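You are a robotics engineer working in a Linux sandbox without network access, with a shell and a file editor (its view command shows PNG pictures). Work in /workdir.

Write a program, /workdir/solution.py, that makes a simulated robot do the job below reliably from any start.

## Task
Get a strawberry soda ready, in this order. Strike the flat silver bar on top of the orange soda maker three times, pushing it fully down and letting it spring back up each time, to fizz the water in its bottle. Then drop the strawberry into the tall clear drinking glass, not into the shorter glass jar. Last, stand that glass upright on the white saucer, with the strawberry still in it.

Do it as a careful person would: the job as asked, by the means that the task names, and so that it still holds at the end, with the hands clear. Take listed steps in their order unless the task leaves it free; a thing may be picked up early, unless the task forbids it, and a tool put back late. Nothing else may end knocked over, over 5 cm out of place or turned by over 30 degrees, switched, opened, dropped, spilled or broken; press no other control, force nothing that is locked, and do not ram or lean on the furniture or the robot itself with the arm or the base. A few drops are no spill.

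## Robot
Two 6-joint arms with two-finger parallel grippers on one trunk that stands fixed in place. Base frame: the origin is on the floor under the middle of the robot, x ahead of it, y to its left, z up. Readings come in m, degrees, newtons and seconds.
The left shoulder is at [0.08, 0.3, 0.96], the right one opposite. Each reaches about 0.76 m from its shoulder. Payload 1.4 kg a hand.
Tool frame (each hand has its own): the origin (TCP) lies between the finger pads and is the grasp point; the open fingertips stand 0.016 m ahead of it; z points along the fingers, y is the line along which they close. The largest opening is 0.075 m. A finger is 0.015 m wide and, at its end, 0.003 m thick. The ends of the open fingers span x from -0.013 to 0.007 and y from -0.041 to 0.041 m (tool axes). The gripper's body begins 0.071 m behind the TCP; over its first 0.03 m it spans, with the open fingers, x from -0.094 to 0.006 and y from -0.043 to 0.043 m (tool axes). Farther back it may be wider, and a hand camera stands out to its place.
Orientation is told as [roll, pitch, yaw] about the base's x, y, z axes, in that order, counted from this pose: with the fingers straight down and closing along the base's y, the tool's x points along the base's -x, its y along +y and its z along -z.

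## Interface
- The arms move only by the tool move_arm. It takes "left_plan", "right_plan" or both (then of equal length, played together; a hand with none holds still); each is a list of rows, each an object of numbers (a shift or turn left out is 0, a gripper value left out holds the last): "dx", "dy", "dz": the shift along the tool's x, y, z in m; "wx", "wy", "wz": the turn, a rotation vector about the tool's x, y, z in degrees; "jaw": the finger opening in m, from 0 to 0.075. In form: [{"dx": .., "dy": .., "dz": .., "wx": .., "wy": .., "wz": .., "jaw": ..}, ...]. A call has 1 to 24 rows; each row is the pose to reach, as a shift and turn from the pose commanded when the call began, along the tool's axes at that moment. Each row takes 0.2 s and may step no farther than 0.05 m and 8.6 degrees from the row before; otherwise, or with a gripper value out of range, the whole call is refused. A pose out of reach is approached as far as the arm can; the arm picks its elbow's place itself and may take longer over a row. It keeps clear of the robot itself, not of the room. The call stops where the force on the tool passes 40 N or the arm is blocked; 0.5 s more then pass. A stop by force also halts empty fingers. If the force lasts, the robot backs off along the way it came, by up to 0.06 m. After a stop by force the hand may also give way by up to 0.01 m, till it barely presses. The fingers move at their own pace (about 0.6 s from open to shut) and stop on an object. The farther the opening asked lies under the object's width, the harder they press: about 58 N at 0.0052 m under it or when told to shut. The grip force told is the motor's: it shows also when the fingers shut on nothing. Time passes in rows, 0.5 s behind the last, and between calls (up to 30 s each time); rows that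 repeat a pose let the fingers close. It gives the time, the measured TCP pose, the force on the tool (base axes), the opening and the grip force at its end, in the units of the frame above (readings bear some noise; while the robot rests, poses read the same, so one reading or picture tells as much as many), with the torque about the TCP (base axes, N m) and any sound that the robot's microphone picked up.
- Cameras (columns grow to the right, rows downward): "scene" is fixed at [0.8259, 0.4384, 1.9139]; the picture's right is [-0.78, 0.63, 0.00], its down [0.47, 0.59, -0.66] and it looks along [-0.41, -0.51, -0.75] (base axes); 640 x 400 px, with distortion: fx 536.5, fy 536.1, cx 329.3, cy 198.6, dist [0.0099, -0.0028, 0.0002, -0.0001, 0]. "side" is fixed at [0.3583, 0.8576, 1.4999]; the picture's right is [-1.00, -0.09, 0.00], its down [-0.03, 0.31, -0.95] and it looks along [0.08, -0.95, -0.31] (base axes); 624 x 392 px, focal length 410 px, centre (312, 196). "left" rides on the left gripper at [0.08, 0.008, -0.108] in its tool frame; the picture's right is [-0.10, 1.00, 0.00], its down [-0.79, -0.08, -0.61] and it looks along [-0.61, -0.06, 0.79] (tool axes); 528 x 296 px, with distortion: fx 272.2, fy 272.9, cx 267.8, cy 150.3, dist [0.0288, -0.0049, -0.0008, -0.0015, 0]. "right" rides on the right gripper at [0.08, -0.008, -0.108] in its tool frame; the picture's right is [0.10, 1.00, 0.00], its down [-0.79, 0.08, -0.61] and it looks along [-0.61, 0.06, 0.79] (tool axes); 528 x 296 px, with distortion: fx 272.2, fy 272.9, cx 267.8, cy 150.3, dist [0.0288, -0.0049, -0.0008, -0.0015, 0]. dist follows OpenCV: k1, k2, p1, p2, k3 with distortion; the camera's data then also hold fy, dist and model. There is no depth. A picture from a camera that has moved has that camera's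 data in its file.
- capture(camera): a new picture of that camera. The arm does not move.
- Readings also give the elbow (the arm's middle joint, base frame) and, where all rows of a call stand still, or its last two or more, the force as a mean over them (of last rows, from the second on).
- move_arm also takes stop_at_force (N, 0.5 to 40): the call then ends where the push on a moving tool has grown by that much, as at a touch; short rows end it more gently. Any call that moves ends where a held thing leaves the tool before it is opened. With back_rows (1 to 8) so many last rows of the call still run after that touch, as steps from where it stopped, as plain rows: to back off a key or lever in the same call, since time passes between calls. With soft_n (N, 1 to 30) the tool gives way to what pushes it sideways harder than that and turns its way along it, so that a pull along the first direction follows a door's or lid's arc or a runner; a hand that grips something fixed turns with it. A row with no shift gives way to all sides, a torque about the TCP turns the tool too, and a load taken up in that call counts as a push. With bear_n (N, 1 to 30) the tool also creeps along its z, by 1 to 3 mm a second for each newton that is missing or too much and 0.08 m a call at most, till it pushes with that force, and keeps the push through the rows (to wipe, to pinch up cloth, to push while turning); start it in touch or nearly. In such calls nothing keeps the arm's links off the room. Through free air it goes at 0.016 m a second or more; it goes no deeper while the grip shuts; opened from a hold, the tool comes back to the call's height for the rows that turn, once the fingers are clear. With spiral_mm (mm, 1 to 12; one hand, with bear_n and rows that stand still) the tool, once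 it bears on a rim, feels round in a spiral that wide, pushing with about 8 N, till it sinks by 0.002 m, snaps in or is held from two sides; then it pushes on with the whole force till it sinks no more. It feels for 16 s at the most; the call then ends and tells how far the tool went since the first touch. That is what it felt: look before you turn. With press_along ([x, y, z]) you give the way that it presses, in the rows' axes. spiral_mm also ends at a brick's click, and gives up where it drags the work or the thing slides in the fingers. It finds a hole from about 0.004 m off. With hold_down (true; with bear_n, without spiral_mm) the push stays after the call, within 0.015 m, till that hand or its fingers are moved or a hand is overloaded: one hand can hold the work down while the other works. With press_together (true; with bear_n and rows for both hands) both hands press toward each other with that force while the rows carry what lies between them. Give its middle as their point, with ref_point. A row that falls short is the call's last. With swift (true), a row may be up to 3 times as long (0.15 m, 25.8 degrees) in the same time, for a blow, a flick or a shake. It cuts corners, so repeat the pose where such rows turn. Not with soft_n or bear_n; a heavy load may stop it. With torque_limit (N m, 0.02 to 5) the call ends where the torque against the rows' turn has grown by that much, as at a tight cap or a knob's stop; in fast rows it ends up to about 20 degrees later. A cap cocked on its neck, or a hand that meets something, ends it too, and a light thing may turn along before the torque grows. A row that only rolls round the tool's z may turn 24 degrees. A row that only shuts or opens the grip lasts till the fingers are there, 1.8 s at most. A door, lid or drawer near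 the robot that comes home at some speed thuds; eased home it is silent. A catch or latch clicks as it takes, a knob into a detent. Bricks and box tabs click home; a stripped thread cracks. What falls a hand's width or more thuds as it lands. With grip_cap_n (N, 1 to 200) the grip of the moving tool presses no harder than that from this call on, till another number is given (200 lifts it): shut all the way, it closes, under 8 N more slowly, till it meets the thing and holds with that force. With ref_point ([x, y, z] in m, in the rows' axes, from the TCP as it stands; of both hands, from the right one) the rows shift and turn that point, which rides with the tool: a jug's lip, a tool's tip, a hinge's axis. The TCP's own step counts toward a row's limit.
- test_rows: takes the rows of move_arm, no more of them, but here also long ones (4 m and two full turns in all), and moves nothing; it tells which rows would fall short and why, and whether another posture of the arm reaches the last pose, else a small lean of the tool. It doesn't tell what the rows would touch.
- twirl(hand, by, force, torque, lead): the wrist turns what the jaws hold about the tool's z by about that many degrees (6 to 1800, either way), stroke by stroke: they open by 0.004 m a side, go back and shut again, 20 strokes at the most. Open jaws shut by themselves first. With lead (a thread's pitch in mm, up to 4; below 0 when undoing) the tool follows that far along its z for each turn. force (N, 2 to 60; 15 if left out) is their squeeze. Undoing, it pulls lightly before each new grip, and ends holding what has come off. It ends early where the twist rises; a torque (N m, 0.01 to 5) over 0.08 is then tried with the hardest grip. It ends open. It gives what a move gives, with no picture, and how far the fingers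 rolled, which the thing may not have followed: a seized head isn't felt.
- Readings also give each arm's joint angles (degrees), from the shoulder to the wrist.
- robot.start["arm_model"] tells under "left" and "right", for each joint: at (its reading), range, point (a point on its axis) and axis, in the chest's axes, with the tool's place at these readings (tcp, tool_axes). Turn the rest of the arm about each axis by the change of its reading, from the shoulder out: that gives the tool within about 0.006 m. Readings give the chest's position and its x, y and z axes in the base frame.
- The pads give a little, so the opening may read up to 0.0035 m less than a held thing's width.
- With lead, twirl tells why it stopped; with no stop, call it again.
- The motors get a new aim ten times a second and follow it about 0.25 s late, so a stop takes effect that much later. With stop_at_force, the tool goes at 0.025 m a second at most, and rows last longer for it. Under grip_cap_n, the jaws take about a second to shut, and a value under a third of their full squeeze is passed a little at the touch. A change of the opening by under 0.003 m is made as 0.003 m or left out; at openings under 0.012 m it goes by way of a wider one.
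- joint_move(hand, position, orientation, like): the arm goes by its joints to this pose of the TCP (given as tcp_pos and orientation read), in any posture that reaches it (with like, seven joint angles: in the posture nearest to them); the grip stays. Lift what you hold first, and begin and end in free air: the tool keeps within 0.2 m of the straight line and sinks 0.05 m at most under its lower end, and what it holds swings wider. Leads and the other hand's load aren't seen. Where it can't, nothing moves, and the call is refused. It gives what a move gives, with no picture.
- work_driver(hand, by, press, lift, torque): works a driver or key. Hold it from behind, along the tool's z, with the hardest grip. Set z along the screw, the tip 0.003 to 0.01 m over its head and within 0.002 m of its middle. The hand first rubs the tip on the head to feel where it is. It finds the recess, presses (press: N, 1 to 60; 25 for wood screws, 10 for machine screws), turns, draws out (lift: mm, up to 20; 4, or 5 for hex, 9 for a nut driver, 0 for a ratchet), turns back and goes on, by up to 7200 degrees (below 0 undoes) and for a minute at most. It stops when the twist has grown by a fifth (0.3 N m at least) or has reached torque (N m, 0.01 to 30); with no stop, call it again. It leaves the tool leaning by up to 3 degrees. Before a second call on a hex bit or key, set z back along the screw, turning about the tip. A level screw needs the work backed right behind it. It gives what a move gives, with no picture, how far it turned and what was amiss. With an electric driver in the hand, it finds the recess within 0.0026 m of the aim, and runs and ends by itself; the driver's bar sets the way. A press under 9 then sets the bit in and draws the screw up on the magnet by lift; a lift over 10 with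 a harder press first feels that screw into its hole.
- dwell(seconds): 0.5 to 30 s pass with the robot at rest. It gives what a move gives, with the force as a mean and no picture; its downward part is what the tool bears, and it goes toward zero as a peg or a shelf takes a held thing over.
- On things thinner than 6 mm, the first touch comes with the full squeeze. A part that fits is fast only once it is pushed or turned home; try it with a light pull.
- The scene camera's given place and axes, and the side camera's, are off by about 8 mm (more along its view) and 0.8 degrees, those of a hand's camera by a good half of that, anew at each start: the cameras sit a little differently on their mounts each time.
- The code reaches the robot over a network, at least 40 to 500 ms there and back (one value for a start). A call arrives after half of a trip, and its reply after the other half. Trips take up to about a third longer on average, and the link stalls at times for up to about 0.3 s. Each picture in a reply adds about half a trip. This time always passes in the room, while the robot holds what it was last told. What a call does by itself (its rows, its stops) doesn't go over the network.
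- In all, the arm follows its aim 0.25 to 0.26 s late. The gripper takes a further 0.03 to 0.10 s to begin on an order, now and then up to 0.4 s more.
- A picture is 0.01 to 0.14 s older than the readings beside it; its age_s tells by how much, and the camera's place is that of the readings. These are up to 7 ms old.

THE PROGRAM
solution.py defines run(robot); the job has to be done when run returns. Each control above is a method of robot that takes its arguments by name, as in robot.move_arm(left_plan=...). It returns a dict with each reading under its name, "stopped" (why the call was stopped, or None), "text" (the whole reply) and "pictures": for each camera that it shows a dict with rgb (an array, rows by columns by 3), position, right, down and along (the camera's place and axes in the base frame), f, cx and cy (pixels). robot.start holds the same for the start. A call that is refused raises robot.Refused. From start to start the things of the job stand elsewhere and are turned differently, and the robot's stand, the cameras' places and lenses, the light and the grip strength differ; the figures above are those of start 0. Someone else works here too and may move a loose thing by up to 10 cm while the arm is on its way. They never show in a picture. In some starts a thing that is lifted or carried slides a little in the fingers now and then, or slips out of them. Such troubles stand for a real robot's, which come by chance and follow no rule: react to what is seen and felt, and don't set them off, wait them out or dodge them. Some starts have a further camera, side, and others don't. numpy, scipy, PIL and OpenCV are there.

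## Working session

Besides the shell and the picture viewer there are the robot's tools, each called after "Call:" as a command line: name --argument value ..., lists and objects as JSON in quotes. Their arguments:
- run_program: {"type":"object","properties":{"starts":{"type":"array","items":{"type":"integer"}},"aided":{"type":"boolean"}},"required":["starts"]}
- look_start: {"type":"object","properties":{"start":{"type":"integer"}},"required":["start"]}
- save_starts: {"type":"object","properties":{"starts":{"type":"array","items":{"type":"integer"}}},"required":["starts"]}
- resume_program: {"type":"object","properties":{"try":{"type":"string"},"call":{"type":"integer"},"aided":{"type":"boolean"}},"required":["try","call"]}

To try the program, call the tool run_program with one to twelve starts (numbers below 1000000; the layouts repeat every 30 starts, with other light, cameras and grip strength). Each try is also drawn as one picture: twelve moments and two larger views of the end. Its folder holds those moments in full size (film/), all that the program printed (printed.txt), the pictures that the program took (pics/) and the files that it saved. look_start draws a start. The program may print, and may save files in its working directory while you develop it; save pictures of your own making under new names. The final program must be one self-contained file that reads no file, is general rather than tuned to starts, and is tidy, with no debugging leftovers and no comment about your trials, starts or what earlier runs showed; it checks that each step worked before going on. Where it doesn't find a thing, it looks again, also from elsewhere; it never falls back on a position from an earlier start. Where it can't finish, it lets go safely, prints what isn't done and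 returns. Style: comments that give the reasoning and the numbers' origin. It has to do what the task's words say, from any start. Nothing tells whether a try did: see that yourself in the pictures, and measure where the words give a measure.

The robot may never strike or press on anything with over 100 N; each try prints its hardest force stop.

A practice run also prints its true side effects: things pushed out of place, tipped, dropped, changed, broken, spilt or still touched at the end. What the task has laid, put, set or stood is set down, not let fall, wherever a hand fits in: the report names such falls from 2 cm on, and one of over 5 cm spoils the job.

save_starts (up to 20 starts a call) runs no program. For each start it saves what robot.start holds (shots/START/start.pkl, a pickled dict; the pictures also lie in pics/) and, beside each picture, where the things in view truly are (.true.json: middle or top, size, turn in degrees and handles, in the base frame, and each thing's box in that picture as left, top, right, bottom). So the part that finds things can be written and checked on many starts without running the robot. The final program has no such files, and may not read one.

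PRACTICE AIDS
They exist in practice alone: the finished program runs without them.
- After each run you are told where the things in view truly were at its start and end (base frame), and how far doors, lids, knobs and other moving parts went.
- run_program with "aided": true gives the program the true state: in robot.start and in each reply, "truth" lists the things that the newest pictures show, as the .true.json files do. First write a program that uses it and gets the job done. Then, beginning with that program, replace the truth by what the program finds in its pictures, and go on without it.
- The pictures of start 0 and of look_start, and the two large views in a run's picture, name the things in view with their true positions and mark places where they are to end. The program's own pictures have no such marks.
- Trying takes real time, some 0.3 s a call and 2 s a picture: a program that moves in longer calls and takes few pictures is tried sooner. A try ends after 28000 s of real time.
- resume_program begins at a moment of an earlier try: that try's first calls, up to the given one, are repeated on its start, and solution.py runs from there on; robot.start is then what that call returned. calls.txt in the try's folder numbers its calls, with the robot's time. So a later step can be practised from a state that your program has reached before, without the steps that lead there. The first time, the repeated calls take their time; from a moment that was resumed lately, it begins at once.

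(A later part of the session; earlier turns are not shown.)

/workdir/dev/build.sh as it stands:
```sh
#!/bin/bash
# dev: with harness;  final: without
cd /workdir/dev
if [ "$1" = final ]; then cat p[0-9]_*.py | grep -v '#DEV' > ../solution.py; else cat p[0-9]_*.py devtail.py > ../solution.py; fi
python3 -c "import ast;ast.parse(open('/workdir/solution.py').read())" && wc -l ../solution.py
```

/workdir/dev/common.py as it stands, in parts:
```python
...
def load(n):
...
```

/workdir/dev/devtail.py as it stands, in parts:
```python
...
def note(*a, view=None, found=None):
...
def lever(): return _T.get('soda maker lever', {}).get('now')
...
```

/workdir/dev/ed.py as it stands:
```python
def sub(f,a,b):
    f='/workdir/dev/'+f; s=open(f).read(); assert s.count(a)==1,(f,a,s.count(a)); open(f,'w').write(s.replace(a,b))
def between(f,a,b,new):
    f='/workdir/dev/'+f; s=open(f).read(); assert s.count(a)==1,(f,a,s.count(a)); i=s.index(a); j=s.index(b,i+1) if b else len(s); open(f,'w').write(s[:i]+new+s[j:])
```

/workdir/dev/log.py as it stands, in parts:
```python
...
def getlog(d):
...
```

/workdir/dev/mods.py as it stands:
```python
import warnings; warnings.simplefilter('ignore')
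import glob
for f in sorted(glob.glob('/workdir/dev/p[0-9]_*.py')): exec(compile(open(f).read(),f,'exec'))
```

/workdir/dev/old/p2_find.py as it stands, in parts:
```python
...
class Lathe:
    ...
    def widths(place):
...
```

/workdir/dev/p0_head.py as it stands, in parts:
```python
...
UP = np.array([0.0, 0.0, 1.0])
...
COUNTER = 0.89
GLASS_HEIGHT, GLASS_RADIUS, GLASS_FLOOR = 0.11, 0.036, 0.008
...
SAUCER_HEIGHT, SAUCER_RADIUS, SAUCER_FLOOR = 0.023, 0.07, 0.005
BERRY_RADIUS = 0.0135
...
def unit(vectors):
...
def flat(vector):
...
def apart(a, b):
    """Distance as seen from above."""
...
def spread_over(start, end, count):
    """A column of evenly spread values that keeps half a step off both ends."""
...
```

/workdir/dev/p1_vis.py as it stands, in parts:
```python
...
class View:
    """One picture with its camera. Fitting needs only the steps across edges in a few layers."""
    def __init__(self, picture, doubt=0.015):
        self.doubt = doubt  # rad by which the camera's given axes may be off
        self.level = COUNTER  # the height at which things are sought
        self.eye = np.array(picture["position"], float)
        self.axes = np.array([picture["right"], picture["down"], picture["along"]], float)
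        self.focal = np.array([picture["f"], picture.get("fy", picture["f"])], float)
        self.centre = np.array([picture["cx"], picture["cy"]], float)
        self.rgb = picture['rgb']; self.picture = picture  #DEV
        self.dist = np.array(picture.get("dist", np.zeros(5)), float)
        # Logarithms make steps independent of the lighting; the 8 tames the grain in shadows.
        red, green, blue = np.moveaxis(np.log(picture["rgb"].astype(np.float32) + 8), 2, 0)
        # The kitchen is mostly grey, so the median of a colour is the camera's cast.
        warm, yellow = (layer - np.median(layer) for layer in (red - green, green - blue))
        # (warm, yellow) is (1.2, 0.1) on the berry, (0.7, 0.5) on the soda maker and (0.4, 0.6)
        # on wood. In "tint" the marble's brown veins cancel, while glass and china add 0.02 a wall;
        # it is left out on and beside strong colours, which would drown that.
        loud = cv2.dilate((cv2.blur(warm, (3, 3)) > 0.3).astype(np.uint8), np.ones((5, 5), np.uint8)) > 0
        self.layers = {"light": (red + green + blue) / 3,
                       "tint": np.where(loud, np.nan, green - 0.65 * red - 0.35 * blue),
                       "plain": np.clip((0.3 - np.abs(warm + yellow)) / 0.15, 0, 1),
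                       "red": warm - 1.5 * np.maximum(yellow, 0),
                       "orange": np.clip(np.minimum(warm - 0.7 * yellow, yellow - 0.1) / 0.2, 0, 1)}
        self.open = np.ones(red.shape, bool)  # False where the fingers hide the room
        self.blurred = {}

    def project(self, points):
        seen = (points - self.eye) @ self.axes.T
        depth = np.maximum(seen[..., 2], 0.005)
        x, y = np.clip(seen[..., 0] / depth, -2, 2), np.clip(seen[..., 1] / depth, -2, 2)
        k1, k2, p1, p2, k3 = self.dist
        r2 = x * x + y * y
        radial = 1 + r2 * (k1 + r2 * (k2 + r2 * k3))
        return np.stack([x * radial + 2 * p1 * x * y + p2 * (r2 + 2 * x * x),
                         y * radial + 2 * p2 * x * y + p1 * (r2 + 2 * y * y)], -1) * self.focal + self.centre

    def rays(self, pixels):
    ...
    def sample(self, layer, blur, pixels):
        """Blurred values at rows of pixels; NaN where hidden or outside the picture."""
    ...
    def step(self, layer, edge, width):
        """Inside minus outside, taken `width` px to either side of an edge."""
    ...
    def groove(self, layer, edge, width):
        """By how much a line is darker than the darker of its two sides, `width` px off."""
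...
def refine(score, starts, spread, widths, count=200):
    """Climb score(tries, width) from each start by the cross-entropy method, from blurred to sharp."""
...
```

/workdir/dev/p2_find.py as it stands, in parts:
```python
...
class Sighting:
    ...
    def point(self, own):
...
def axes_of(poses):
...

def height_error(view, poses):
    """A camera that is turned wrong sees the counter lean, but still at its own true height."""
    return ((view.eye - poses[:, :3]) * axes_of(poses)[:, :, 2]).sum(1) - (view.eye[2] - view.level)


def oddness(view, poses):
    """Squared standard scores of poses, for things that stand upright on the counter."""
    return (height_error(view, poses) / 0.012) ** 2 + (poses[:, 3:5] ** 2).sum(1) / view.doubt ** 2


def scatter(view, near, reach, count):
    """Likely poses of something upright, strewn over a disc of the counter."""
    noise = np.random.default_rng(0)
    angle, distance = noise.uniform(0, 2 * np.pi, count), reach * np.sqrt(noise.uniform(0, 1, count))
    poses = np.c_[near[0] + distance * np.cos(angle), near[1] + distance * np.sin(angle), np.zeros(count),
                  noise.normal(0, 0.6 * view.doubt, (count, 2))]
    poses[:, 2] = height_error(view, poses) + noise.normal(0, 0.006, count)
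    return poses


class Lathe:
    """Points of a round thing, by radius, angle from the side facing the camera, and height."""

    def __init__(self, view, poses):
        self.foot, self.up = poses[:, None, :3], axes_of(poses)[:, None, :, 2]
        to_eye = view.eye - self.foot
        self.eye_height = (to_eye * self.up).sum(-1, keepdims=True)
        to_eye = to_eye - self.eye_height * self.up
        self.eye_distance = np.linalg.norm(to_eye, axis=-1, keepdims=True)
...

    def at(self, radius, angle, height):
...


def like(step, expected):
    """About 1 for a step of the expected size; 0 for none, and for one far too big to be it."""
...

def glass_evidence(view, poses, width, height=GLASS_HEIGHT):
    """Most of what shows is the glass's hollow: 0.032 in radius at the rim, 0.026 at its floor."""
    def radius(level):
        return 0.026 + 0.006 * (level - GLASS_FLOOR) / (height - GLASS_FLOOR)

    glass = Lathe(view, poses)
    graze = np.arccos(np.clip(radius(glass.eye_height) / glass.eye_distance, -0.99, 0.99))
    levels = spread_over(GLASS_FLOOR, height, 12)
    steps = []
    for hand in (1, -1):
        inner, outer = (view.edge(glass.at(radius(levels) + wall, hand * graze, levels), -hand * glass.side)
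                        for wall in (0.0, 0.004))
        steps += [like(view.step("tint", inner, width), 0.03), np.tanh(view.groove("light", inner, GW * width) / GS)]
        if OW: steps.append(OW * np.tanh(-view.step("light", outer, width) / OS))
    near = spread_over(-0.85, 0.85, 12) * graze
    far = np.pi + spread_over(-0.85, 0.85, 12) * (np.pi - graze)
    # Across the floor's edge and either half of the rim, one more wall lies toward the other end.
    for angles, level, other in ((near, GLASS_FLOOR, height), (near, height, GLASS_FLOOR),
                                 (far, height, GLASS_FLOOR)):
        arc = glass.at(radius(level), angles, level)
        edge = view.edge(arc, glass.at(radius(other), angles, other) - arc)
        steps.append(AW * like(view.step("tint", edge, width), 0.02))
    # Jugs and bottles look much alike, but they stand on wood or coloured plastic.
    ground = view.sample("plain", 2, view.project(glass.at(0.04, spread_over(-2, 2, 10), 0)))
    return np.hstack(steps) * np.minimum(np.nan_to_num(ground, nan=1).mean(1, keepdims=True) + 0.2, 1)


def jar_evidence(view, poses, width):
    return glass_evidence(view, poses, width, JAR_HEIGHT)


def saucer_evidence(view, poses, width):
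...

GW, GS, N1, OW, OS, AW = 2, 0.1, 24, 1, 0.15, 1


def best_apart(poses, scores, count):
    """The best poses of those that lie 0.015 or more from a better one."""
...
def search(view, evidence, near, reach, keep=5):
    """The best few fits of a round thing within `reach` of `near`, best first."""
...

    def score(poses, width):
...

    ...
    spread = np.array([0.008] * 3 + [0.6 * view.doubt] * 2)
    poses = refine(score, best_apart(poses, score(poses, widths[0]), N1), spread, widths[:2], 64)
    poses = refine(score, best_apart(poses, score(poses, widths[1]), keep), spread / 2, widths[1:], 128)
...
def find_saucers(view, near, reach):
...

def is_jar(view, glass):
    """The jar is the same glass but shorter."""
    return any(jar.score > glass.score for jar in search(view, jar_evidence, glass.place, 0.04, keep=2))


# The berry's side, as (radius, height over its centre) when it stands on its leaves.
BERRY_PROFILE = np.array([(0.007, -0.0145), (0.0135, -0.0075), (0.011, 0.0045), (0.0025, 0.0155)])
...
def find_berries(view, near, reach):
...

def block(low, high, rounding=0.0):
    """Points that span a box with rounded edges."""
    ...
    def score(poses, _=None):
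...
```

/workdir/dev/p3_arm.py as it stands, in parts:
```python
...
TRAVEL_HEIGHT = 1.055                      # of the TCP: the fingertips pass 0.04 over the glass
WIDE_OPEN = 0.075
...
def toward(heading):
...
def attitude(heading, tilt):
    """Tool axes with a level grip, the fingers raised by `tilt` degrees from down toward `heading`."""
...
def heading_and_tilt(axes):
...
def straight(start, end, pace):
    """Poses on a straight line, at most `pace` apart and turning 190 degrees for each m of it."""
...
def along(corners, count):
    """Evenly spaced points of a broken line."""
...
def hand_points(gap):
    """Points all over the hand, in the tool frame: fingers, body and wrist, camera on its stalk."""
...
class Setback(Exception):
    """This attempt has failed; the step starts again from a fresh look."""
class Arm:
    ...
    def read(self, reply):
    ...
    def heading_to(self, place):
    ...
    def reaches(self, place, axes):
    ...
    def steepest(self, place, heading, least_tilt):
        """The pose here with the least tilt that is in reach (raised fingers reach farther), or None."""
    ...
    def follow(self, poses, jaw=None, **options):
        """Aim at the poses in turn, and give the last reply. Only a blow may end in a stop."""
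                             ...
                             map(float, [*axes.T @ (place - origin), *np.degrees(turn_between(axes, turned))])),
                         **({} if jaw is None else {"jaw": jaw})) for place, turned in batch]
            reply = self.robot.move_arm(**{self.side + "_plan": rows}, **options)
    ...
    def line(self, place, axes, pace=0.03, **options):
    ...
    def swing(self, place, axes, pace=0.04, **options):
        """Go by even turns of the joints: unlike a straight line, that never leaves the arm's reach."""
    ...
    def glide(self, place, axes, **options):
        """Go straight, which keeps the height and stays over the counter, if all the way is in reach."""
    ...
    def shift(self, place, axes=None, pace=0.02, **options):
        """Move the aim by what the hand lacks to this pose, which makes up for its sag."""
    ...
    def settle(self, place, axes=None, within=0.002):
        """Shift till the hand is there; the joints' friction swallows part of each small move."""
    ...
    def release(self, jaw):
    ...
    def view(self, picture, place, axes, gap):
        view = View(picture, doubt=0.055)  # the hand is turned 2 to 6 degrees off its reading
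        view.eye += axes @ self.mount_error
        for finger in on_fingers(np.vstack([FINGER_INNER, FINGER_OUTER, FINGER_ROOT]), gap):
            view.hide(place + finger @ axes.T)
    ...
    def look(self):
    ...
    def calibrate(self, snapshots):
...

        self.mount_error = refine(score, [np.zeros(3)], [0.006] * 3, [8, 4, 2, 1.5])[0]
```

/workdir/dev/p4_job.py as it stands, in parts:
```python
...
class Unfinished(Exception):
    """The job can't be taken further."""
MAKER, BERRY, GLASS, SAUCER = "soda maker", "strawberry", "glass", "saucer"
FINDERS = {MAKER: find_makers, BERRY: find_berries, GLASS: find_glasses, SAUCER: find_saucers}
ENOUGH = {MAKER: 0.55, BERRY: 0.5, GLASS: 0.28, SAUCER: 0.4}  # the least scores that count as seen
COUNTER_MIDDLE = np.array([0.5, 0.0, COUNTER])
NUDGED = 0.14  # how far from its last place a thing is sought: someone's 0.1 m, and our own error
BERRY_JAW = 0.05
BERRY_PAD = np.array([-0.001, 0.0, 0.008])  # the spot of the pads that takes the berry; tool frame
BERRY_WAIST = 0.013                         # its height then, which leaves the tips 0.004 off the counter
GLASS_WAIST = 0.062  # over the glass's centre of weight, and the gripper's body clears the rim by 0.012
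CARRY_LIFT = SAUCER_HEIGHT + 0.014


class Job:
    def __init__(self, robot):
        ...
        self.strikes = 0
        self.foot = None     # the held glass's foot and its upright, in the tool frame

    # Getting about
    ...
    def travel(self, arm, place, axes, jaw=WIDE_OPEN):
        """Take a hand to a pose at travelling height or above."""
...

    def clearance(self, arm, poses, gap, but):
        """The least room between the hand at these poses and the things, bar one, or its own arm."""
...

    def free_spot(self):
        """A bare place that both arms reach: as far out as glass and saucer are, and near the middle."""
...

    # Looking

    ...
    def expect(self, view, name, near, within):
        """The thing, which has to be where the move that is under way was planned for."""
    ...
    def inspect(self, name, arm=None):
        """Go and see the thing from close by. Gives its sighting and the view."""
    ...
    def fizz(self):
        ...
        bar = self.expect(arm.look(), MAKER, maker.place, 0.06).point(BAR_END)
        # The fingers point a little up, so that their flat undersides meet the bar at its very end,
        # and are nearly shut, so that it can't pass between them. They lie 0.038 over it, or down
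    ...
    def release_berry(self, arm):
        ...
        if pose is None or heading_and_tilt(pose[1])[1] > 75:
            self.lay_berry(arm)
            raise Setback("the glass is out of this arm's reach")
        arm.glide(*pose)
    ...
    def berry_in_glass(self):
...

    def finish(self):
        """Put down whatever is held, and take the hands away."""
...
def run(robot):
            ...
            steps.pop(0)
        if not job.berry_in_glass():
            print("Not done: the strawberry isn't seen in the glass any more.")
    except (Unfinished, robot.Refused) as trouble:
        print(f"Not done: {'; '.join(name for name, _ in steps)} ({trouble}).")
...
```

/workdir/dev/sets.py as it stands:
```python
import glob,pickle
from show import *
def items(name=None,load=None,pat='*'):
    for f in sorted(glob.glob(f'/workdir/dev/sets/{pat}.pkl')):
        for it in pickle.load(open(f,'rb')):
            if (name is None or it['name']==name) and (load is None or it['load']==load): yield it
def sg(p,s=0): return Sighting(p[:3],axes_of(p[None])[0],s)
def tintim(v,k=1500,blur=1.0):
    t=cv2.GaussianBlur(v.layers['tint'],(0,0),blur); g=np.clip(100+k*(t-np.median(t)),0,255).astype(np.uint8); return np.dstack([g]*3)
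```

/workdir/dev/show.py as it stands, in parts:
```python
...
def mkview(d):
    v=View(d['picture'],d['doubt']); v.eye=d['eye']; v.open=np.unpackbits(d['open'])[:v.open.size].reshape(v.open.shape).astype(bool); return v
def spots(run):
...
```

```bash
cd /workdir/dev && cp p4_job.py old/p4_job_c5.py && python3 - <<'E'
from ed import *
# ---- finders
between('p2_find.py','def glass_evidence(','def jar_evidence','''def glass_evidence(view, poses, width, height=GLASS_HEIGHT):
    """Rows of signs for a glass at each pose, about 1 each if it is there, and NaN where hidden."""
    def radius(level):
        # Of its hollow. The wall around that is 0.004 thick.
        return 0.026 + 0.006 * (level - GLASS_FLOOR) / (height - GLASS_FLOOR)

    glass = Lathe(view, poses)
    graze = np.arccos(np.clip(radius(glass.eye_height) / glass.eye_distance, -0.99, 0.99))
    levels = spread_over(GLASS_FLOOR, height, 12)
    signs = []
    for hand in (1, -1):
        # From outside, each side shows as a step to darker, then a dark line where the tint sets in.
        outer, inner = (view.edge(glass.at(radius(levels) + wall, hand * graze, levels), -hand * glass.side)
                        for wall in (0.004, 0.0))
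        signs += [np.tanh(-view.step("light", outer, width) / 0.15),
                  np.tanh(view.groove("light", inner, 2 * width) / 0.1),
                  like(view.step("tint", inner, width), 0.03)]
    near = spread_over(-0.85, 0.85, 12) * graze
    far = np.pi + spread_over(-0.85, 0.85, 12) * (np.pi - graze)
    # Across the floor's edge and either half of the rim, one more wall lies toward the other end.
    for angles, level, other in ((near, GLASS_FLOOR, height), (near, height, GLASS_FLOOR),
                                 (far, height, GLASS_FLOOR)):
        arc = glass.at(radius(level), angles, level)
        edge = view.edge(arc, glass.at(radius(other), angles, other) - arc)
        signs.append(like(view.step("tint", edge, width), 0.02))
    # Jugs and bottles look much alike, but they stand on wood or coloured plastic.
    ground = view.sample("plain", 2, view.project(glass.at(0.04, spread_over(-2, 2, 10), 0)))
    return np.hstack(signs) * np.minimum(np.nan_to_num(ground, nan=1).mean(1, keepdims=True) + 0.2, 1)


''')
sub('p2_find.py','GW, GS, N1, OW, OS, AW = 2, 0.1, 24, 1, 0.15, 1\n\n\n','')
sub('p2_find.py','score(poses, widths[0]), N1)','score(poses, widths[0]), 24)')
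between('p2_find.py','def is_jar(','# The berry\'s side','''def is_jar(view, glass):
    """The jar is the same glass but shorter. A glass with its rim hidden fits as one a little better, too."""
    return any(jar.score > glass.score + 0.1 for jar in search(view, jar_evidence, glass.place, 0.04, keep=2))


''')
sub('p2_find.py','''def block(low''','''def over_berry(view):
    """The line of sight over the top of the berry in a held glass, at worst the steepest in view."""
    # The hand's camera hangs upside down, and the glass fills the middle of its picture.
    column = int(view.centre[0])
    red = (view.layers["red"] > 0.25)[:int(view.centre[1]), column - 70:column + 70]
    _, _, patches, _ = cv2.connectedComponentsWithStats(red.astype(np.uint8))
    rows = [top + height for _, top, _, height, area in patches[1:] if area > 100]
    return view.rays([(column, min(rows, default=0))])[0]


def block(low''')
# ---- job
sub('p4_job.py','GLASS: 0.28','GLASS: 0.37')
sub('p4_job.py','CARRY_LIFT = SAUCER_HEIGHT + 0.014\n','''CARRY_LIFT = 2 * SAUCER_HEIGHT  # clears the saucer even if the glass slides by 0.02, yet is no long fall


@dataclass
class Hold:
    """How the glass sits in the hand."""
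    foot: np.ndarray     # its foot, in the tool frame
    tilt: float          # the hand's tilt that keeps it upright
    berry: float = None  # how high over the foot the top of the berry in it was first seen

    def pose(self, place, heading):
        """The hand's pose that has the glass upright with its foot at this place."""
        axes = attitude(heading, self.tilt)
        return place - axes @ self.foot, axes

    def watch(self, arm):
        """Follow the glass as it slides. That hardly shows on the glass, but well on the berry in it."""
        view, foot = arm.look(), arm.place + arm.axes @ self.foot
        ray = over_berry(view)
        level = view.eye[2] + apart(view.eye, foot) * ray[2] / np.linalg.norm(flat(ray)) - foot[2]
        if self.berry is None:
            self.berry = level
        self.foot = self.foot + (level - self.berry) * UP @ arm.axes
        note('watch', level - self.berry, self.foot, arm.gap, view=view, found=[])  #DEV
''')
sub('p4_job.py',"        self.foot = None     # the held glass's foot and its upright, in the tool frame\n","        self.berry_in = False\n        self.hold = None\n")
between('p4_job.py','    def free_spot(self):','    # Looking','''    def free_spots(self, *others):
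        """Places clear of these things and as far out as glass and saucer, from the middle outward."""
        ahead = (self.places[GLASS][0] + self.places[SAUCER][0]) / 2
        spots = (np.array([ahead, aside, COUNTER]) for aside in sorted(np.arange(-0.3, 0.31, 0.02), key=abs))
        return [spot for spot in spots if all(apart(spot, self.places[name]) > 0.13 for name in others)]

''')
between('p4_job.py','    def clearance(self','    def free_spots','''    def clearance(self, arm, poses, gap, *others):
        """The least room between the hand at these poses and the soda maker, its own arm or these things."""
        maker = self.places[MAKER]
        # Upright cylinders, as (place, radius, height over the counter).
        around = [(maker + [-0.05, 0, 0], 0.095, 0.02), (maker + [-0.05, 0, 0], 0.055, 0.365),
                  (maker + [0.06, 0, 0], 0.06, 0.365), (arm.base, 0.05, 0.35)]
        around += [(self.places[name], *SIZES[name]) for name in others]
        points = np.vstack([place + hand_points(gap) @ axes.T for place, axes in poses])
        return min(np.maximum(apart(points, place) - radius, points[:, 2] - COUNTER - height).min()
                   for place, radius, height in around)

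''')
sub('p4_job.py','COUNTER_MIDDLE =','SIZES = {GLASS: (GLASS_RADIUS, GLASS_HEIGHT), SAUCER: (SAUCER_RADIUS, SAUCER_HEIGHT)}\nCOUNTER_MIDDLE =')
between('p4_job.py','        # The fingers point a little up','    def finish(self)','''        # The fingers point a little up, so that their flat undersides meet the bar at its very end.
        # They are aimed 0.058 over it, of which the stretched arm's sag takes up to 0.025, and
        # overlap it by 0.034, or by less if the arm is too short.
        for beyond in (0.008, 0.002, -0.004):
            raised = arm.steepest(bar + beyond * toward(heading) + 0.058 * UP, heading, 100)
            if raised and heading_and_tilt(raised[1])[1] < 118:
                break
        if raised is None:
            raise Unfinished("the bar is out of reach")
        note('beyond', beyond)  #DEV
        # Nearly shut, so that the bar can't pass between them.
        arm.swing(bar - 0.07 * toward(heading) + 0.033 * UP, attitude(heading, 90), jaw=0.02)
        bottom = bar[2]
        try:
            while self.strikes < 3:
                bottom = self.strike(arm, raised, bottom)
        finally:
            arm.line(arm.place - 0.08 * toward(heading), attitude(heading, 90))
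        return True

    def strike(self, arm, raised, bottom):
        """One blow to the bar's stop, where the hand should read about `bottom`. Gives what it did read."""
        heading, tilt = heading_and_tilt(raised[1])
        # Coming in from before the bar makes sure that it has been free to spring right up.
        arm.line(raised[0] - 0.05 * toward(heading), raised[1])
        arm.line(*raised)
        note('up', arm.place[2] - bottom, 'lever', lever())  #DEV
        # The bar stops 0.02 down and needs some 5 N there. The soft arm gives that when it is held
        # back by 0.055, while its wrist yields by 10 degrees. From 0.075 on, it calls itself blocked.
        down = flat(raised[0]) + (bottom - 0.057) * UP, attitude(heading, tilt - 10)
        replies = [arm.follow(straight(raised, down, 0.14) + [down], swift=True)]
        note('strike', tilt, arm.place[2] - down[0][2], bottom - arm.place[2], 'lever', lever())  #DEV
        if not replies[0]["stopped"] and arm.place[2] < down[0][2] + 0.06:
            replies.append(arm.follow([(flat(down[0]) + (arm.place[2] - 0.065) * UP, down[1])], swift=True))
            note('deeper', bottom - arm.place[2], 'lever', lever())  #DEV
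        bottom = arm.place[2]
        if bottom < raised[0][2] - 0.1:
            raise Setback("the fingers went past the bar")
        clicked = any("click" in reply["text"] for reply in replies)
        self.strikes += clicked
        arm.line(*raised, pace=0.045)
        if not clicked:
            raise Setback("the bar didn't click")
        return bottom

    # The strawberry

    def plan_berry_grip(self, arms, berry):
        """The best (arm, gripping pose, pose just before it) that keeps the hand off the other things."""
        others = [GLASS, SAUCER] if apart(berry, self.places[SAUCER]) > SAUCER_RADIUS else [GLASS]
        best, least = None, np.inf
        for arm, swerve, tilt in itertools.product(arms, range(-105, 106, 15), range(0, 51, 5)):
            axes = attitude(arm.heading_to(berry) + swerve, tilt)
            grip = berry + BERRY_WAIST * UP - axes @ BERRY_PAD, axes
            before = grip[0] - 0.04 * axes[:, 2], axes
            cost = abs(swerve) / 90 + abs(tilt - 20) / 45 + 5 * max(apart(arm.base, self.places[GLASS]) - 0.5, 0)
            if cost > least or not (arm.reaches(*grip) and arm.reaches(*before) and arm.over(*before)):
                continue
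            way = [grip, *straight(grip, before, 0.02), *straight(before, arm.over(*before), 0.03)]
            room = self.clearance(arm, way, BERRY_JAW, *others)
            cost += 100 * max(0.025 - room, 0)
            if room > 0.002 and cost < least:
                best, least = (arm, grip, before), cost
        return best

    def pick_berry(self):
        plan = self.plan_berry_grip(self.arms, self.places[BERRY])
        berry, _ = self.inspect(BERRY, plan and plan[0])
        if apart(berry.place, self.places[GLASS]) < GLASS_RADIUS:
            raise Setback("the strawberry seems to be in the glass after all")
        plan = self.plan_berry_grip([self.working], berry.place) or self.plan_berry_grip(self.arms, berry.place)
        if plan is None:
            self.put_glass_aside()
            raise Setback("no hand can get at the strawberry")
        arm, grip, before = plan
        note('berry plan', arm.side, heading_and_tilt(grip[1]), arm.heading_to(grip[0]))  #DEV
        self.travel(arm, *arm.over(*before), jaw=BERRY_JAW)
        arm.line(before[0] + 0.01 * UP, before[1])
        for back in (0.02, 0.0):
            seen = self.expect(arm.look(), BERRY, berry.place, 0.03)
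            arm.settle(grip[0] + seen.place - berry.place - back * grip[1][:, 2], within=0.002 + back / 10)
        # 4 N holds its few grams well and stays under the 7 N that would dent it.
        arm.grip(BERRY, 4, 0.018, 0.036)
        # Straight up at first, for the counter's edge may be close behind it.
        arm.shift(arm.place + 0.03 * UP, pace=0.015)

    def lay_berry(self, arm, spots):
        """Lay the berry on the first of these spots that the hand gets at."""
        for spot in spots:
            plan = self.plan_berry_grip([arm], spot)
            if plan:
                _, grip, before = plan
                self.travel(arm, *arm.over(*before))
                arm.line(*before)
                arm.settle(grip[0] + 0.005 * UP, within=0.004)
                arm.release(BERRY_JAW)
                self.places[BERRY] = spot
                return
        raise Unfinished("there is no room to lay the strawberry down")

    def release_berry(self, arm):
        """Bring the berry just over the rim and let go, if the glass is still seen under it."""
        glass, _ = self.inspect(GLASS, arm)
        heading = arm.heading_to(glass.place)
        # At 25 degrees or more, the gripper's body hardly juts out beyond the glass.
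        pose = arm.steepest(flat(glass.point(GLASS_HEIGHT * UP)) + (TRAVEL_HEIGHT + 0.01) * UP, heading, 25)
        if pose is None or heading_and_tilt(pose[1])[1] > 75:
            self.lay_berry(arm, self.free_spots(GLASS, SAUCER))
            raise Setback("the glass is out of this arm's reach")
        arm.glide(*pose)
        arm.settle(glass.point((GLASS_HEIGHT + 0.035) * UP) - arm.axes @ BERRY_PAD, within=0.003)
        glass = self.expect(arm.look(), GLASS, glass.place, 0.025)
        arm.settle(glass.point((GLASS_HEIGHT + 0.035) * UP) - arm.axes @ BERRY_PAD, within=0.005)
        arm.release(arm.gap + 0.015)

    def see_berry_in(self, glass, view):
        self.berry_in = False
        for berry in find_berries(view, glass.place, 0.1):
            # Where the line of sight meets the level at which a berry lies in the glass. Inside,
            # that is within 0.014 of the axis; outside, 0.036 or more from it.
            ray, up = berry.place + BERRY_RADIUS * UP - view.eye, glass.axes[:, 2]
            middle = glass.point((GLASS_FLOOR + BERRY_RADIUS) * UP)
            off = np.linalg.norm(view.eye + ray * ((middle - view.eye) @ up) / (ray @ up) - middle)
            note('in glass?', off, berry.score)  #DEV
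            if off < 0.026 and berry.score > 0.3:
                self.berry_in, self.places[BERRY] = True, glass.place
        return self.berry_in

    def drop_berry(self):
        holder = next((arm for arm in self.arms if arm.load), None)
        if holder is None:
            if self.see_berry_in(*self.inspect(GLASS)):
                return True
            self.pick_berry()
        self.release_berry(holder or self.working)
        return False

    # The glass

    def glass_poses(self, arm, foot):
        """The best (gripping pose, pose before it) for a glass that stands or is to stand here, or None."""
        best, least = None, np.inf
        for swerve, tilt in itertools.product(range(-60, 61, 10), (50, 55, 60)):
            heading = arm.heading_to(foot) + swerve
            grip = foot + GLASS_WAIST * UP, attitude(heading, tilt)
            before = grip[0] - 0.065 * toward(heading), grip[1]
            cost = abs(swerve) / 40 + abs(tilt - 55) / 10
            # Sagging under the glass, the hand is aimed up to 0.025 higher than it carries.
            if cost > least or not (arm.reaches(grip[0] + (CARRY_LIFT + 0.025) * UP, grip[1])
                                    and arm.reaches(*before) and arm.over(*before)):
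                continue
            room = self.clearance(arm, [grip, before], WIDE_OPEN, SAUCER)
            cost += 100 * max(0.02 - room, 0)
            if room > 0.002 and cost < least:
                best, least = (grip, before), cost
        return best

    def carrier(self, goal):
        """The arm that takes the glass there with the least stretch, and its heading there; or None."""
        glass = self.places[GLASS]
        for arm in sorted(self.arms, key=lambda arm: max(apart(arm.base, glass), apart(arm.base, goal))):
            poses = self.glass_poses(arm, glass) and self.glass_poses(arm, goal)
            if poses:
                return arm, heading_and_tilt(poses[0][1])[0]
        return None

    def sight_saucer(self, arm, heading):
        """See the saucer from about the pose that will stand the glass on it, where the arm errs alike."""
        saucer = self.inspect(SAUCER, arm)[0].place
        for back, swerve in itertools.product((0.075, 0.115), (0, -15, 15, -30, 30)):
            # Any closer or higher, and the saucer leaves the picture.
            low = saucer - back * toward(heading + swerve) + (GLASS_WAIST + 0.015) * UP, attitude(heading + swerve, 55)
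            if arm.reaches(*low) and arm.over(*low) and self.clearance(arm, [low], WIDE_OPEN, GLASS) > 0.02:
                self.travel(arm, *arm.over(*low))
                arm.line(*low)
                return self.expect(arm.look(), SAUCER, saucer, 0.03).place
        return saucer

    def grip_glass(self, arm):
        """Slide the open fingers round the glass, with 0.004 to spare a side, and shut them."""
        planned = self.inspect(GLASS, arm)[0].place
        poses = self.glass_poses(arm, planned)
        if poses is None:
            raise Setback("the glass is out of this arm's reach")
        grip, before = poses
        self.travel(arm, *arm.over(*before))
        arm.line(before[0] + 0.005 * UP, before[1])
        for back in (0.055, 0.04, 0.0):
            glass = self.expect(arm.look(), GLASS, planned, 0.035)
            arm.settle(glass.point(GLASS_WAIST * UP) - back * unit(grip[0] - before[0]), within=0.0015 if back else 0.004)
        arm.grip(GLASS, 25, 0.06, 0.074)
        # The fingers have centred it between them.
        self.hold = Hold((glass.place - arm.place) @ arm.axes * [1, 0, 1], heading_and_tilt(arm.axes)[1])

    def carry_glass(self, arm, goal, heading):
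        """Lift the glass and take it over the goal, in short hops with a look before each."""
        start = flat(arm.place + arm.axes @ self.hold.foot) + self.places[GLASS][2] * UP
        # The appliances stand at the back, so it goes sideways at the nearer of the two distances.
        near, far = sorted((start, goal), key=lambda place: place[0])
        corners = np.array([start, [near[0], far[1], far[2]], goal])
        count = 2 + int(np.abs(goal - start).sum() / 0.06)
        for place, turn in zip(along(corners, count), np.linspace(heading_and_tilt(arm.axes)[0], heading, count)):
            if self.berry_in:
                self.hold.watch(arm)
            arm.settle(*self.hold.pose(place + CARRY_LIFT * UP, turn), within=0.008)

    def lower_glass(self, arm, place, heading):
        """Lower the glass till what is under it has taken its weight."""
        if self.berry_in:
            self.hold.watch(arm)
        arm.settle(*self.hold.pose(place + 0.03 * UP, heading), within=0.003)
        over, axes = self.hold.pose(place + 0.015 * UP, heading)
        arm.shift(over, axes)
        # The glass weighs the hand down by up to 0.02, so the aim goes on that far after the touch.
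        sag = arm.aim[0][2] - arm.place[2]
        for _ in range(14):
            arm.shift(flat(over) + (arm.place[2] - 0.007) * UP, axes)
            note('lower', arm.place[2] - over[2] + 0.015, arm.aim[0] - arm.place, heading_and_tilt(arm.axes), arm.gap)  #DEV
            if arm.aim[0][2] - arm.place[2] < sag - 0.022:
                break

    def leave_glass(self, arm):
        arm.release(WIDE_OPEN)
        arm.shift(arm.place - 0.07 * toward(heading_and_tilt(arm.axes)[0]), pace=0.012)

    def stand_glass(self, arm, spot, heading):
        """Stand the held glass on a bare spot of the counter."""
        self.carry_glass(arm, spot, heading)
        self.lower_glass(arm, spot, heading)
        self.places[GLASS] = spot
        self.leave_glass(arm)

    def put_glass_aside(self):
        """Stand the glass near the middle, where it is in nothing's way and both arms reach it."""
        for spot in self.free_spots(BERRY, SAUCER):
            carrier = self.carrier(spot)
            if carrier:
                self.grip_glass(carrier[0])
                return self.stand_glass(carrier[0], spot, carrier[1])
        raise Unfinished("no hand can get at the glass")

    def place_glass(self):
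        glass, view = self.inspect(GLASS)
        if not self.see_berry_in(glass, view):
            self.persist(self.drop_berry)
        elif apart(glass.place, self.places[SAUCER]) < 0.05:
            # The glass stands flat within 0.014 of the saucer's middle; beyond, it leans on the slope.
            saucer = self.spot(view, SAUCER, glass.place)
            note('on saucer?', saucer and apart(saucer.place, glass.place))  #DEV
            if saucer and apart(saucer.place, glass.place) < 0.014:
                return True
        carrier = self.carrier(self.places[SAUCER])
        if carrier is None:
            if not any(self.glass_poses(arm, self.inspect(SAUCER)[0].place) for arm in self.arms):
                raise Unfinished("no hand can get at the saucer")
            self.put_glass_aside()
            return False
        arm, heading = carrier
        saucer = self.sight_saucer(arm, heading)
        if self.carrier(saucer) is None:
            raise Setback("the saucer isn't where it was")
        self.grip_glass(arm)
        self.carry_glass(arm, saucer, heading)
        self.lower_glass(arm, saucer + SAUCER_FLOOR * UP, heading)
        # Only this low does the camera see the saucer again, half of it and through the glass.
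        self.expect(arm.look(), SAUCER, saucer, 0.022)
        self.places[GLASS] = self.places[BERRY] = saucer
        self.leave_glass(arm)
        return False

    # The whole

    def get_clear(self):
        """After a setback: a held glass goes back, and a low, empty hand draws back the way it came."""
        arm = self.working
        if arm and arm.load == GLASS:
            self.stand_glass(arm, self.places[GLASS], arm.heading_to(self.places[GLASS]))
        elif arm and not arm.load and arm.place[2] < COUNTER + GLASS_HEIGHT:
            if apart(arm.place, self.places[GLASS]) < 0.06 and heading_and_tilt(arm.axes)[1] > 45:
                self.leave_glass(arm)
            else:
                arm.release(np.clip(arm.gap, BERRY_JAW, WIDE_OPEN))
                arm.shift(arm.place - 0.03 * arm.axes[:, 2])

    def persist(self, step):
        """Repeat a step till it sees that it is done."""
        trouble = "it doesn't look done"
        for _ in range(10):
            try:
                if step():
                    return
            except Setback as setback:
                trouble = setback
                note('SETBACK', setback)  #DEV
                with contextlib.suppress(Setback):
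                    self.get_clear()
        raise Unfinished(trouble)

''')
sub('p4_job.py','                self.lay_berry(arm)\n','                self.lay_berry(arm, [self.places[BERRY], *self.free_spots(GLASS, SAUCER)])\n')
sub('p4_job.py','''        if not job.berry_in_glass():
            print("Not done: the strawberry isn't seen in the glass any more.")
''','')
sub('p3_arm.py','{"jaw": jaw})','{"jaw": float(jaw)})')
E
./build.sh; grep -n "free_spot\b\|berry_in_glass\|self.foot\b\|holding_over\|move_glass" p4_job.py
```

```text
1256 ../solution.py
35:        return place - axes @ self.foot, axes
39:        view, foot = arm.look(), arm.place + arm.axes @ self.foot
44:        self.foot = self.foot + (level - self.berry) * UP @ arm.axes
45:        note('watch', level - self.berry, self.foot, arm.gap, view=view, found=[])  #DEV
```

```bash
cd /workdir/dev && export OMP_NUM_THREADS=1 OPENBLAS_NUM_THREADS=1 && python3 - <<'E'
from ed import *
sub('p2_find.py','''    rows = [top + height for _, top, _, height, area in patches[1:] if area > 100]
    return view.rays([(column, min(rows, default=0))])[0]''','''    _, row = max([(100, 0)] + [(area, top + height) for _, top, _, height, area in patches[1:]])
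    return view.rays([(column, row)])[0]''')
between('p4_job.py','    def place_glass(self):','        self.grip_glass(arm)\n        self.carry_glass(arm, saucer','''    def place_glass(self):
        glass, view = self.inspect(GLASS)
        if not self.see_berry_in(glass, view):
            self.persist(self.drop_berry)
            return False
        if apart(glass.place, self.places[SAUCER]) < 0.05:
            # The glass stands flat within 0.014 of the saucer's middle; beyond, it leans on the slope.
            saucer = self.spot(view, SAUCER, glass.place)
            note('on saucer?', saucer and apart(saucer.place, glass.place))  #DEV
            if saucer and apart(saucer.place, glass.place) < 0.014:
                return True
        if not any(self.glass_poses(arm, self.places[SAUCER]) for arm in self.arms):
            raise Unfinished("no hand can get at the saucer")
        carrier = self.carrier(self.places[SAUCER])
        if carrier is None:
            self.put_glass_aside()
            return False
        arm, heading = carrier
        saucer = self.sight_saucer(arm, heading)
''')
sub('p4_job.py','''        saucer = self.inspect(SAUCER, arm)[0].place
        for back''','''        planned = self.places[SAUCER]
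        saucer = self.inspect(SAUCER, arm)[0].place
        if apart(saucer, planned) > 0.04:
            raise Setback("the saucer isn't where it was")
        for back''')
E
cat > t34.py <<'E'
from sets import *
rng=np.random.default_rng(1)
for run in sorted(glob.glob(f'/workdir/runs/{sys.argv[1]}_*')):
    L=getlog(run); n=-1
    for k,e in enumerate(L):
        if e[0]=='call': n+=1
        elif e[0]=='spot' and e[1]=='saucer' and L[k+1][1].split()[1]=='low': low=e[3][0]['place']
        elif e[0]=='spot' and e[1]=='saucer' and L[k+1][1].split()[1]=='down' and e[3][0]['share']>0:
            v=mkview(e[2]); o=lambda f,near:[(int(apart(s.place,near)*1e3),round(float(s.score/max(s.share,.5)),2)) for s in f[:1]]
            print(run[-7:],'stay: wide',o(find_saucers(v,low,0.14),low),'narrow',o(find_saucers(v,low,0.03),low))
            for reach in(0.14,0.03):
                out=[]
                for a,d in zip(np.arange(0,360,45),[.04,.07,.1,.05,.07,.035,.1,.06]):
                    near=low+d*toward(a); out+=o(find_saucers(v,near,reach),near)
                print('     moved',reach,out)
E
python3 t34.py 012
```

```text
start20 stay: wide [(12, 0.54)] narrow [(12, 0.53)]
     moved 0.14 [(1, 0.5), (54, 0.56), (98, 0.56), (57, 0.51), (98, 0.64), (51, 0.55), (109, 0.57), (50, 0.56)]
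     moved 0.03 [(4, 0.5), (40, 0.58), (1, 0.18), (31, 0.52), (2, 0.36), (46, 0.55), (3, 0.33), (36, 0.49)]
start21 stay: wide [(4, 0.78)] narrow [(3, 0.76)]
     moved 0.14 [(3, 0.47), (42, 0.49), (100, 0.74), (60, 0.64), (82, 0.72), (1, 0.59), (100, 0.75), (51, 0.53)]
     moved 0.03 [(5, 0.53), (42, 0.52), (13, 0.35), (16, 0.53), (3, 0.37), (1, 0.56), (4, 0.26), (28, 0.44)]
start22 stay: wide [(1, 0.64)] narrow [(1, 0.64)]
     moved 0.14 [(1, 0.58), (47, 0.62), (101, 0.61), (107, 0.57), (111, 0.61), (106, 0.5), (131, 0.55), (60, 0.54)]
     moved 0.03 [(1, 0.58), (46, 0.61), (3, 0.17), (4, 0.34), (5, 0.23), (37, 0.55), (33, 0.35), (37, 0.49)]
start23 stay: wide [(4, 0.71)] narrow [(3, 0.71)]
     moved 0.14 [(2, 0.49), (80, 0.48), (105, 0.65), (71, 0.62), (98, 0.69), (52, 0.64), (95, 0.5), (22, 0.49)]
     moved 0.03 [(3, 0.57), (22, 0.25), (1, 0.21), (3, 0.45), (2, 0.4), (42, 0.71), (14, 0.3), (47, 0.68)]
start25 stay: wide [(5, 0.7)] narrow [(5, 0.7)]
     moved 0.14 [(8, 0.4), (83, 0.48), (135, 0.49), (51, 0.7), (78, 0.79), (39, 0.73), (101, 0.74), (10, 0.41)]
     moved 0.03 [(34, 0.47), (4, 0.28), (22, 0.37), (15, 0.54), (5, 0.51), (6, 0.63), (18, 0.4), (10, 0.41)]
start26 stay: wide [(8, 0.78)] narrow [(8, 0.78)]
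     moved 0.14 [(14, 0.66), (1, 0.44), (98, 0.64), (62, 0.73), (91, 0.75), (92, 0.64), (123, 0.76), (55, 0.76)]
     moved 0.03 [(20, 0.72), (1, 0.43), (3, 0.26), (5, 0.27), (1, 0.24), (49, 0.76), (2, 0.2), (42, 0.37)]
start27 stay: wide [(2, 0.59)] narrow [(2, 0.59)]
     moved 0.14 [(37, 0.6), (29, 0.37), (40, 0.37), (49, 0.57), (72, 0.55), (38, 0.61), (101, 0.76), (61, 0.55)]
     moved 0.03 [(37, 0.59), (26, 0.33), (40, 0.37), (49, 0.59), (46, 0.34), (38, 0.58), (0, 0.12), (1, 0.14)]
```

```bash
cd /workdir/dev && export OMP_NUM_THREADS=1 OPENBLAS_NUM_THREADS=1 && cat > t35.py <<'E'
from sets import *
import mods
def run_fit(v,low,near,reach,sl,sh):
    lean=low['axes'][:2,2]/low['axes'][2,2]
    def odd(view,p): return (((view.eye-p[:,:3])*axes_of(p)[:,:,2]).sum(1)-(view.eye-low['place'])@low['axes'][:,2])**2/sh**2+((p[:,3:5]-lean)**2).sum(1)/sl**2
    old=mods.oddness; mods.oddness=odd
    try: return find_saucers(v,near,reach)
    finally: mods.oddness=old
for run in sorted(glob.glob(f'/workdir/runs/{sys.argv[1]}_*')):
    L=getlog(run); n=-1
    for k,e in enumerate(L):
        if e[0]=='call': n+=1
        elif e[0]=='note' and e[1].startswith('lower'): last=e[1]
        elif e[0]=='spot' and e[1]=='saucer' and L[k+1][1].split()[1]=='low': low=e[3][0]
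        elif e[0]=='spot' and e[1]=='saucer' and L[k+1][1].split()[1]=='down' and e[3][0]['share']>0:
            v=mkview(e[2]); o=lambda f,near:[(int(apart(s.place,near)*1e3),round(float(s.score/max(s.share,.5)),2)) for s in f[:1]]
            print(run[-7:],last[:14],'lean low',low['axes'][:2,2].round(3),'down',e[3][0]['axes'][:2,2].round(3))
            for sl,sh in((0.015,0.004),):
                out=[]
                for a,d in zip(np.arange(-45,360,45),[0,.04,.07,.1,.05,.07,.035,.1,.06]):
                    near=low['place']+d*toward(a); out+=o(run_fit(v,low,near,0.14,sl,sh),near)
                print('     ',out)
E
python3 t35.py 012
```

```text
start20 lower -0.0038  lean low [-0.05   0.019] down [-0.015  0.005]
      [(0, 0.68), (40, 0.68), (69, 0.69), (99, 0.65), (48, 0.7), (118, 0.55), (35, 0.7), (100, 0.68), (60, 0.68)]
start21 lower -0.0036  lean low [-0.036 -0.057] down [ 0.028 -0.043]
      [(1, 0.8), (1, 0.51), (66, 0.73), (101, 0.75), (55, 0.7), (90, 0.71), (100, 0.45), (98, 0.74), (54, 0.77)]
start22 lower -0.0036  lean low [-0.072  0.005] down [ 0.014 -0.015]
      [(2, 0.63), (38, 0.7), (68, 0.68), (100, 0.52), (31, 0.45), (131, 0.59), (32, 0.6), (100, 0.69), (55, 0.67)]
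start23 lower -0.0027  lean low [0.035 0.005] down [0.03  0.007]
      [(4, 0.7), (4, 0.57), (61, 0.7), (106, 0.64), (62, 0.66), (90, 0.64), (47, 0.68), (99, 0.74), (49, 0.7)]
start25 lower -0.0007  lean low [ 0.029 -0.001] down [0.083 0.036]
      [(5, 0.71), (13, 0.57), (63, 0.66), (100, 0.67), (101, 0.57), (81, 0.75), (65, 0.52), (73, 0.53), (7, 0.45)]
start26 lower 0.0074 [ lean low [-0.076 -0.004] down [-0.035  0.058]
      [(4, 0.83), (30, 0.79), (65, 0.77), (103, 0.82), (56, 0.81), (89, 0.8), (53, 0.78), (111, 0.82), (56, 0.81)]
start27 lower 0.0040 [ lean low [-0.026 -0.033] down [-0.037 -0.009]
      [(1, 0.52), (38, 0.56), (68, 0.61), (98, 0.61), (49, 0.56), (71, 0.56), (38, 0.55), (93, 0.64), (60, 0.56)]
```

```bash
cd /workdir/dev && export OMP_NUM_THREADS=1 OPENBLAS_NUM_THREADS=1 && python3 - <<'E'
from ed import *
sub('p1_vis.py','''        self.doubt = doubt  # rad by which the camera's given axes may be off
        self.level = COUNTER  # the height at which things are sought
        self.eye = np.array(picture["position"], float)
''','''        self.eye = np.array(picture["position"], float)
        # A camera that is turned wrong sees the counter lean, but still from its own true height.
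        self.lean, self.doubt = np.zeros(2), doubt  # rad
        self.height, self.height_doubt = self.eye[2] - COUNTER, 0.012
''')
sub('p1_vis.py','''    def project(self, points):''','''    def trust(self, sighting):
        """Take the counter to lie as it did under a thing that was seen from much the same pose."""
        up = sighting.axes[:, 2]
        self.lean, self.doubt = up[:2] / up[2], 0.015
        self.height, self.height_doubt = (self.eye - sighting.place) @ up, 0.004
        return self

    def project(self, points):''')
between('p2_find.py','def height_error(','class Lathe','''def height_error(view, poses):
    return ((view.eye - poses[:, :3]) * axes_of(poses)[:, :, 2]).sum(1) - view.height


def oddness(view, poses):
    """Squared standard scores of poses, for things that stand upright on the counter."""
    return ((height_error(view, poses) / view.height_doubt) ** 2
            + ((poses[:, 3:5] - view.lean) ** 2).sum(1) / view.doubt ** 2)


def scatter(view, near, reach, count):
    """Likely poses of something upright, strewn over a disc of the counter."""
    noise = np.random.default_rng(0)
    angle, distance = noise.uniform(0, 2 * np.pi, count), reach * np.sqrt(noise.uniform(0, 1, count))
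    poses = np.c_[near[0] + distance * np.cos(angle), near[1] + distance * np.sin(angle), np.zeros(count),
                  noise.normal(view.lean, 0.6 * view.doubt, (count, 2))]
    poses[:, 2] = height_error(view, poses) + noise.normal(0, view.height_doubt / 2, count)
    return poses


''')
sub('p3_arm.py','''        view = View(picture, doubt=0.055)  # the hand is turned 2 to 6 degrees off its reading
        view.eye += axes @ self.mount_error
''','''        picture = {**picture, "position": picture["position"] + axes @ self.mount_error}
        view = View(picture, doubt=0.055)  # the hand is turned 2 to 6 degrees off its reading
''')
between('p4_job.py','    def sight_saucer(self','    def grip_glass(','''    def sight_saucer(self, arm, heading):
        """See the saucer from about the pose that will stand the glass on it, where the arm errs alike."""
        planned = self.places[SAUCER]
        saucer, _ = self.inspect(SAUCER, arm)
        if apart(saucer.place, planned) > 0.04:
            raise Setback("the saucer isn't where it was")
        for back, swerve in itertools.product((0.075, 0.115), (0, -15, 15, -30, 30)):
            # Any closer or higher, and the saucer leaves the picture.
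            low = (saucer.place - back * toward(heading + swerve) + (GLASS_WAIST + 0.015) * UP,
                   attitude(heading + swerve, 55))
            if arm.reaches(*low) and arm.over(*low) and self.clearance(arm, [low], WIDE_OPEN, GLASS) > 0.02:
                self.travel(arm, *arm.over(*low))
                arm.line(*low)
                return self.expect(arm.look(), SAUCER, saucer.place, 0.03)
        return saucer

''')
between('p4_job.py','        self.carry_glass(arm, saucer, heading)','        self.leave_glass(arm)\n        return False','''        self.carry_glass(arm, saucer.place, heading)
        self.lower_glass(arm, saucer.point(SAUCER_FLOOR * UP), heading)
        # Only this low does the camera see the saucer again, half of it and through the glass.
        self.expect(arm.look().trust(saucer), SAUCER, saucer.place, 0.018)
        self.places[GLASS] = self.places[BERRY] = saucer.place
''')
sub('p3_arm.py','''        self.mount_error = refine(''','''        self.mount_error = refine(''')
sub('show.py',"v=View(d['picture'],d['doubt']); v.eye=d['eye'];","v=View({**d['picture'],'position':d['eye']},d['doubt']);")
sub('show.py',"        else:\n            for pts","        elif name=='soda maker':\n            for pts")
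E
./build.sh; python3 -c "
import sys; sys.path.insert(0,'/workdir'); import solution"; sed -i 's/if name not in(.survey.,.glass.): continue/if name not in("survey","glass"): continue/' t22.py; time python3 t22.py && python3 - <<'E'
import pickle,numpy as np
R=pickle.load(open('/workdir/dev/t22.pkl','rb'))
for thing in('water glass','yogurt jar'):
  for name in('survey','glass'):
    for fixed in(True,False):
        S=[r for r in R if r[3]==thing and r[2]==name and (r[4]<0.03)==fixed]
        if not S: continue
        g=np.array([r[6] for r in S]); j=np.array([r[8] for r in S]); m=g>0.37
        print(thing,name,'fixed' if fixed else 'hand',len(S),'seen',m.sum(),'g',np.percentile(g,[5,25,50,95]).round(2),'g-j',np.percentile((g-j)[m],[0,5,25,50,75,95,100]).round(2) if m.any() else '')
E
```

```text
1267 ../solution.py
water glass survey fixed 121 seen 108 g [0.08 0.5  0.62 0.75] g-j [-0.07 -0.03  0.01  0.04  0.07  0.1   0.12]
water glass survey hand 135 seen 92 g [0.06 0.33 0.54 0.72] g-j [-0.09 -0.05 -0.01  0.04  0.06  0.09  0.14]
water glass glass hand 58 seen 57 g [0.5  0.59 0.65 0.79] g-j [-0.1  -0.06  0.02  0.05  0.07  0.09  0.11]
yogurt jar survey fixed 88 seen 71 g [0.02 0.41 0.5  0.62] g-j [-0.28 -0.25 -0.21 -0.18 -0.14 -0.11 -0.07]
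yogurt jar survey hand 74 seen 14 g [-0.    0.11  0.22  0.47] g-j [-0.21 -0.21 -0.17 -0.14 -0.13 -0.11 -0.1 ]
real	3m33.384s
user	6m31.093s
sys	0m0.958s
```

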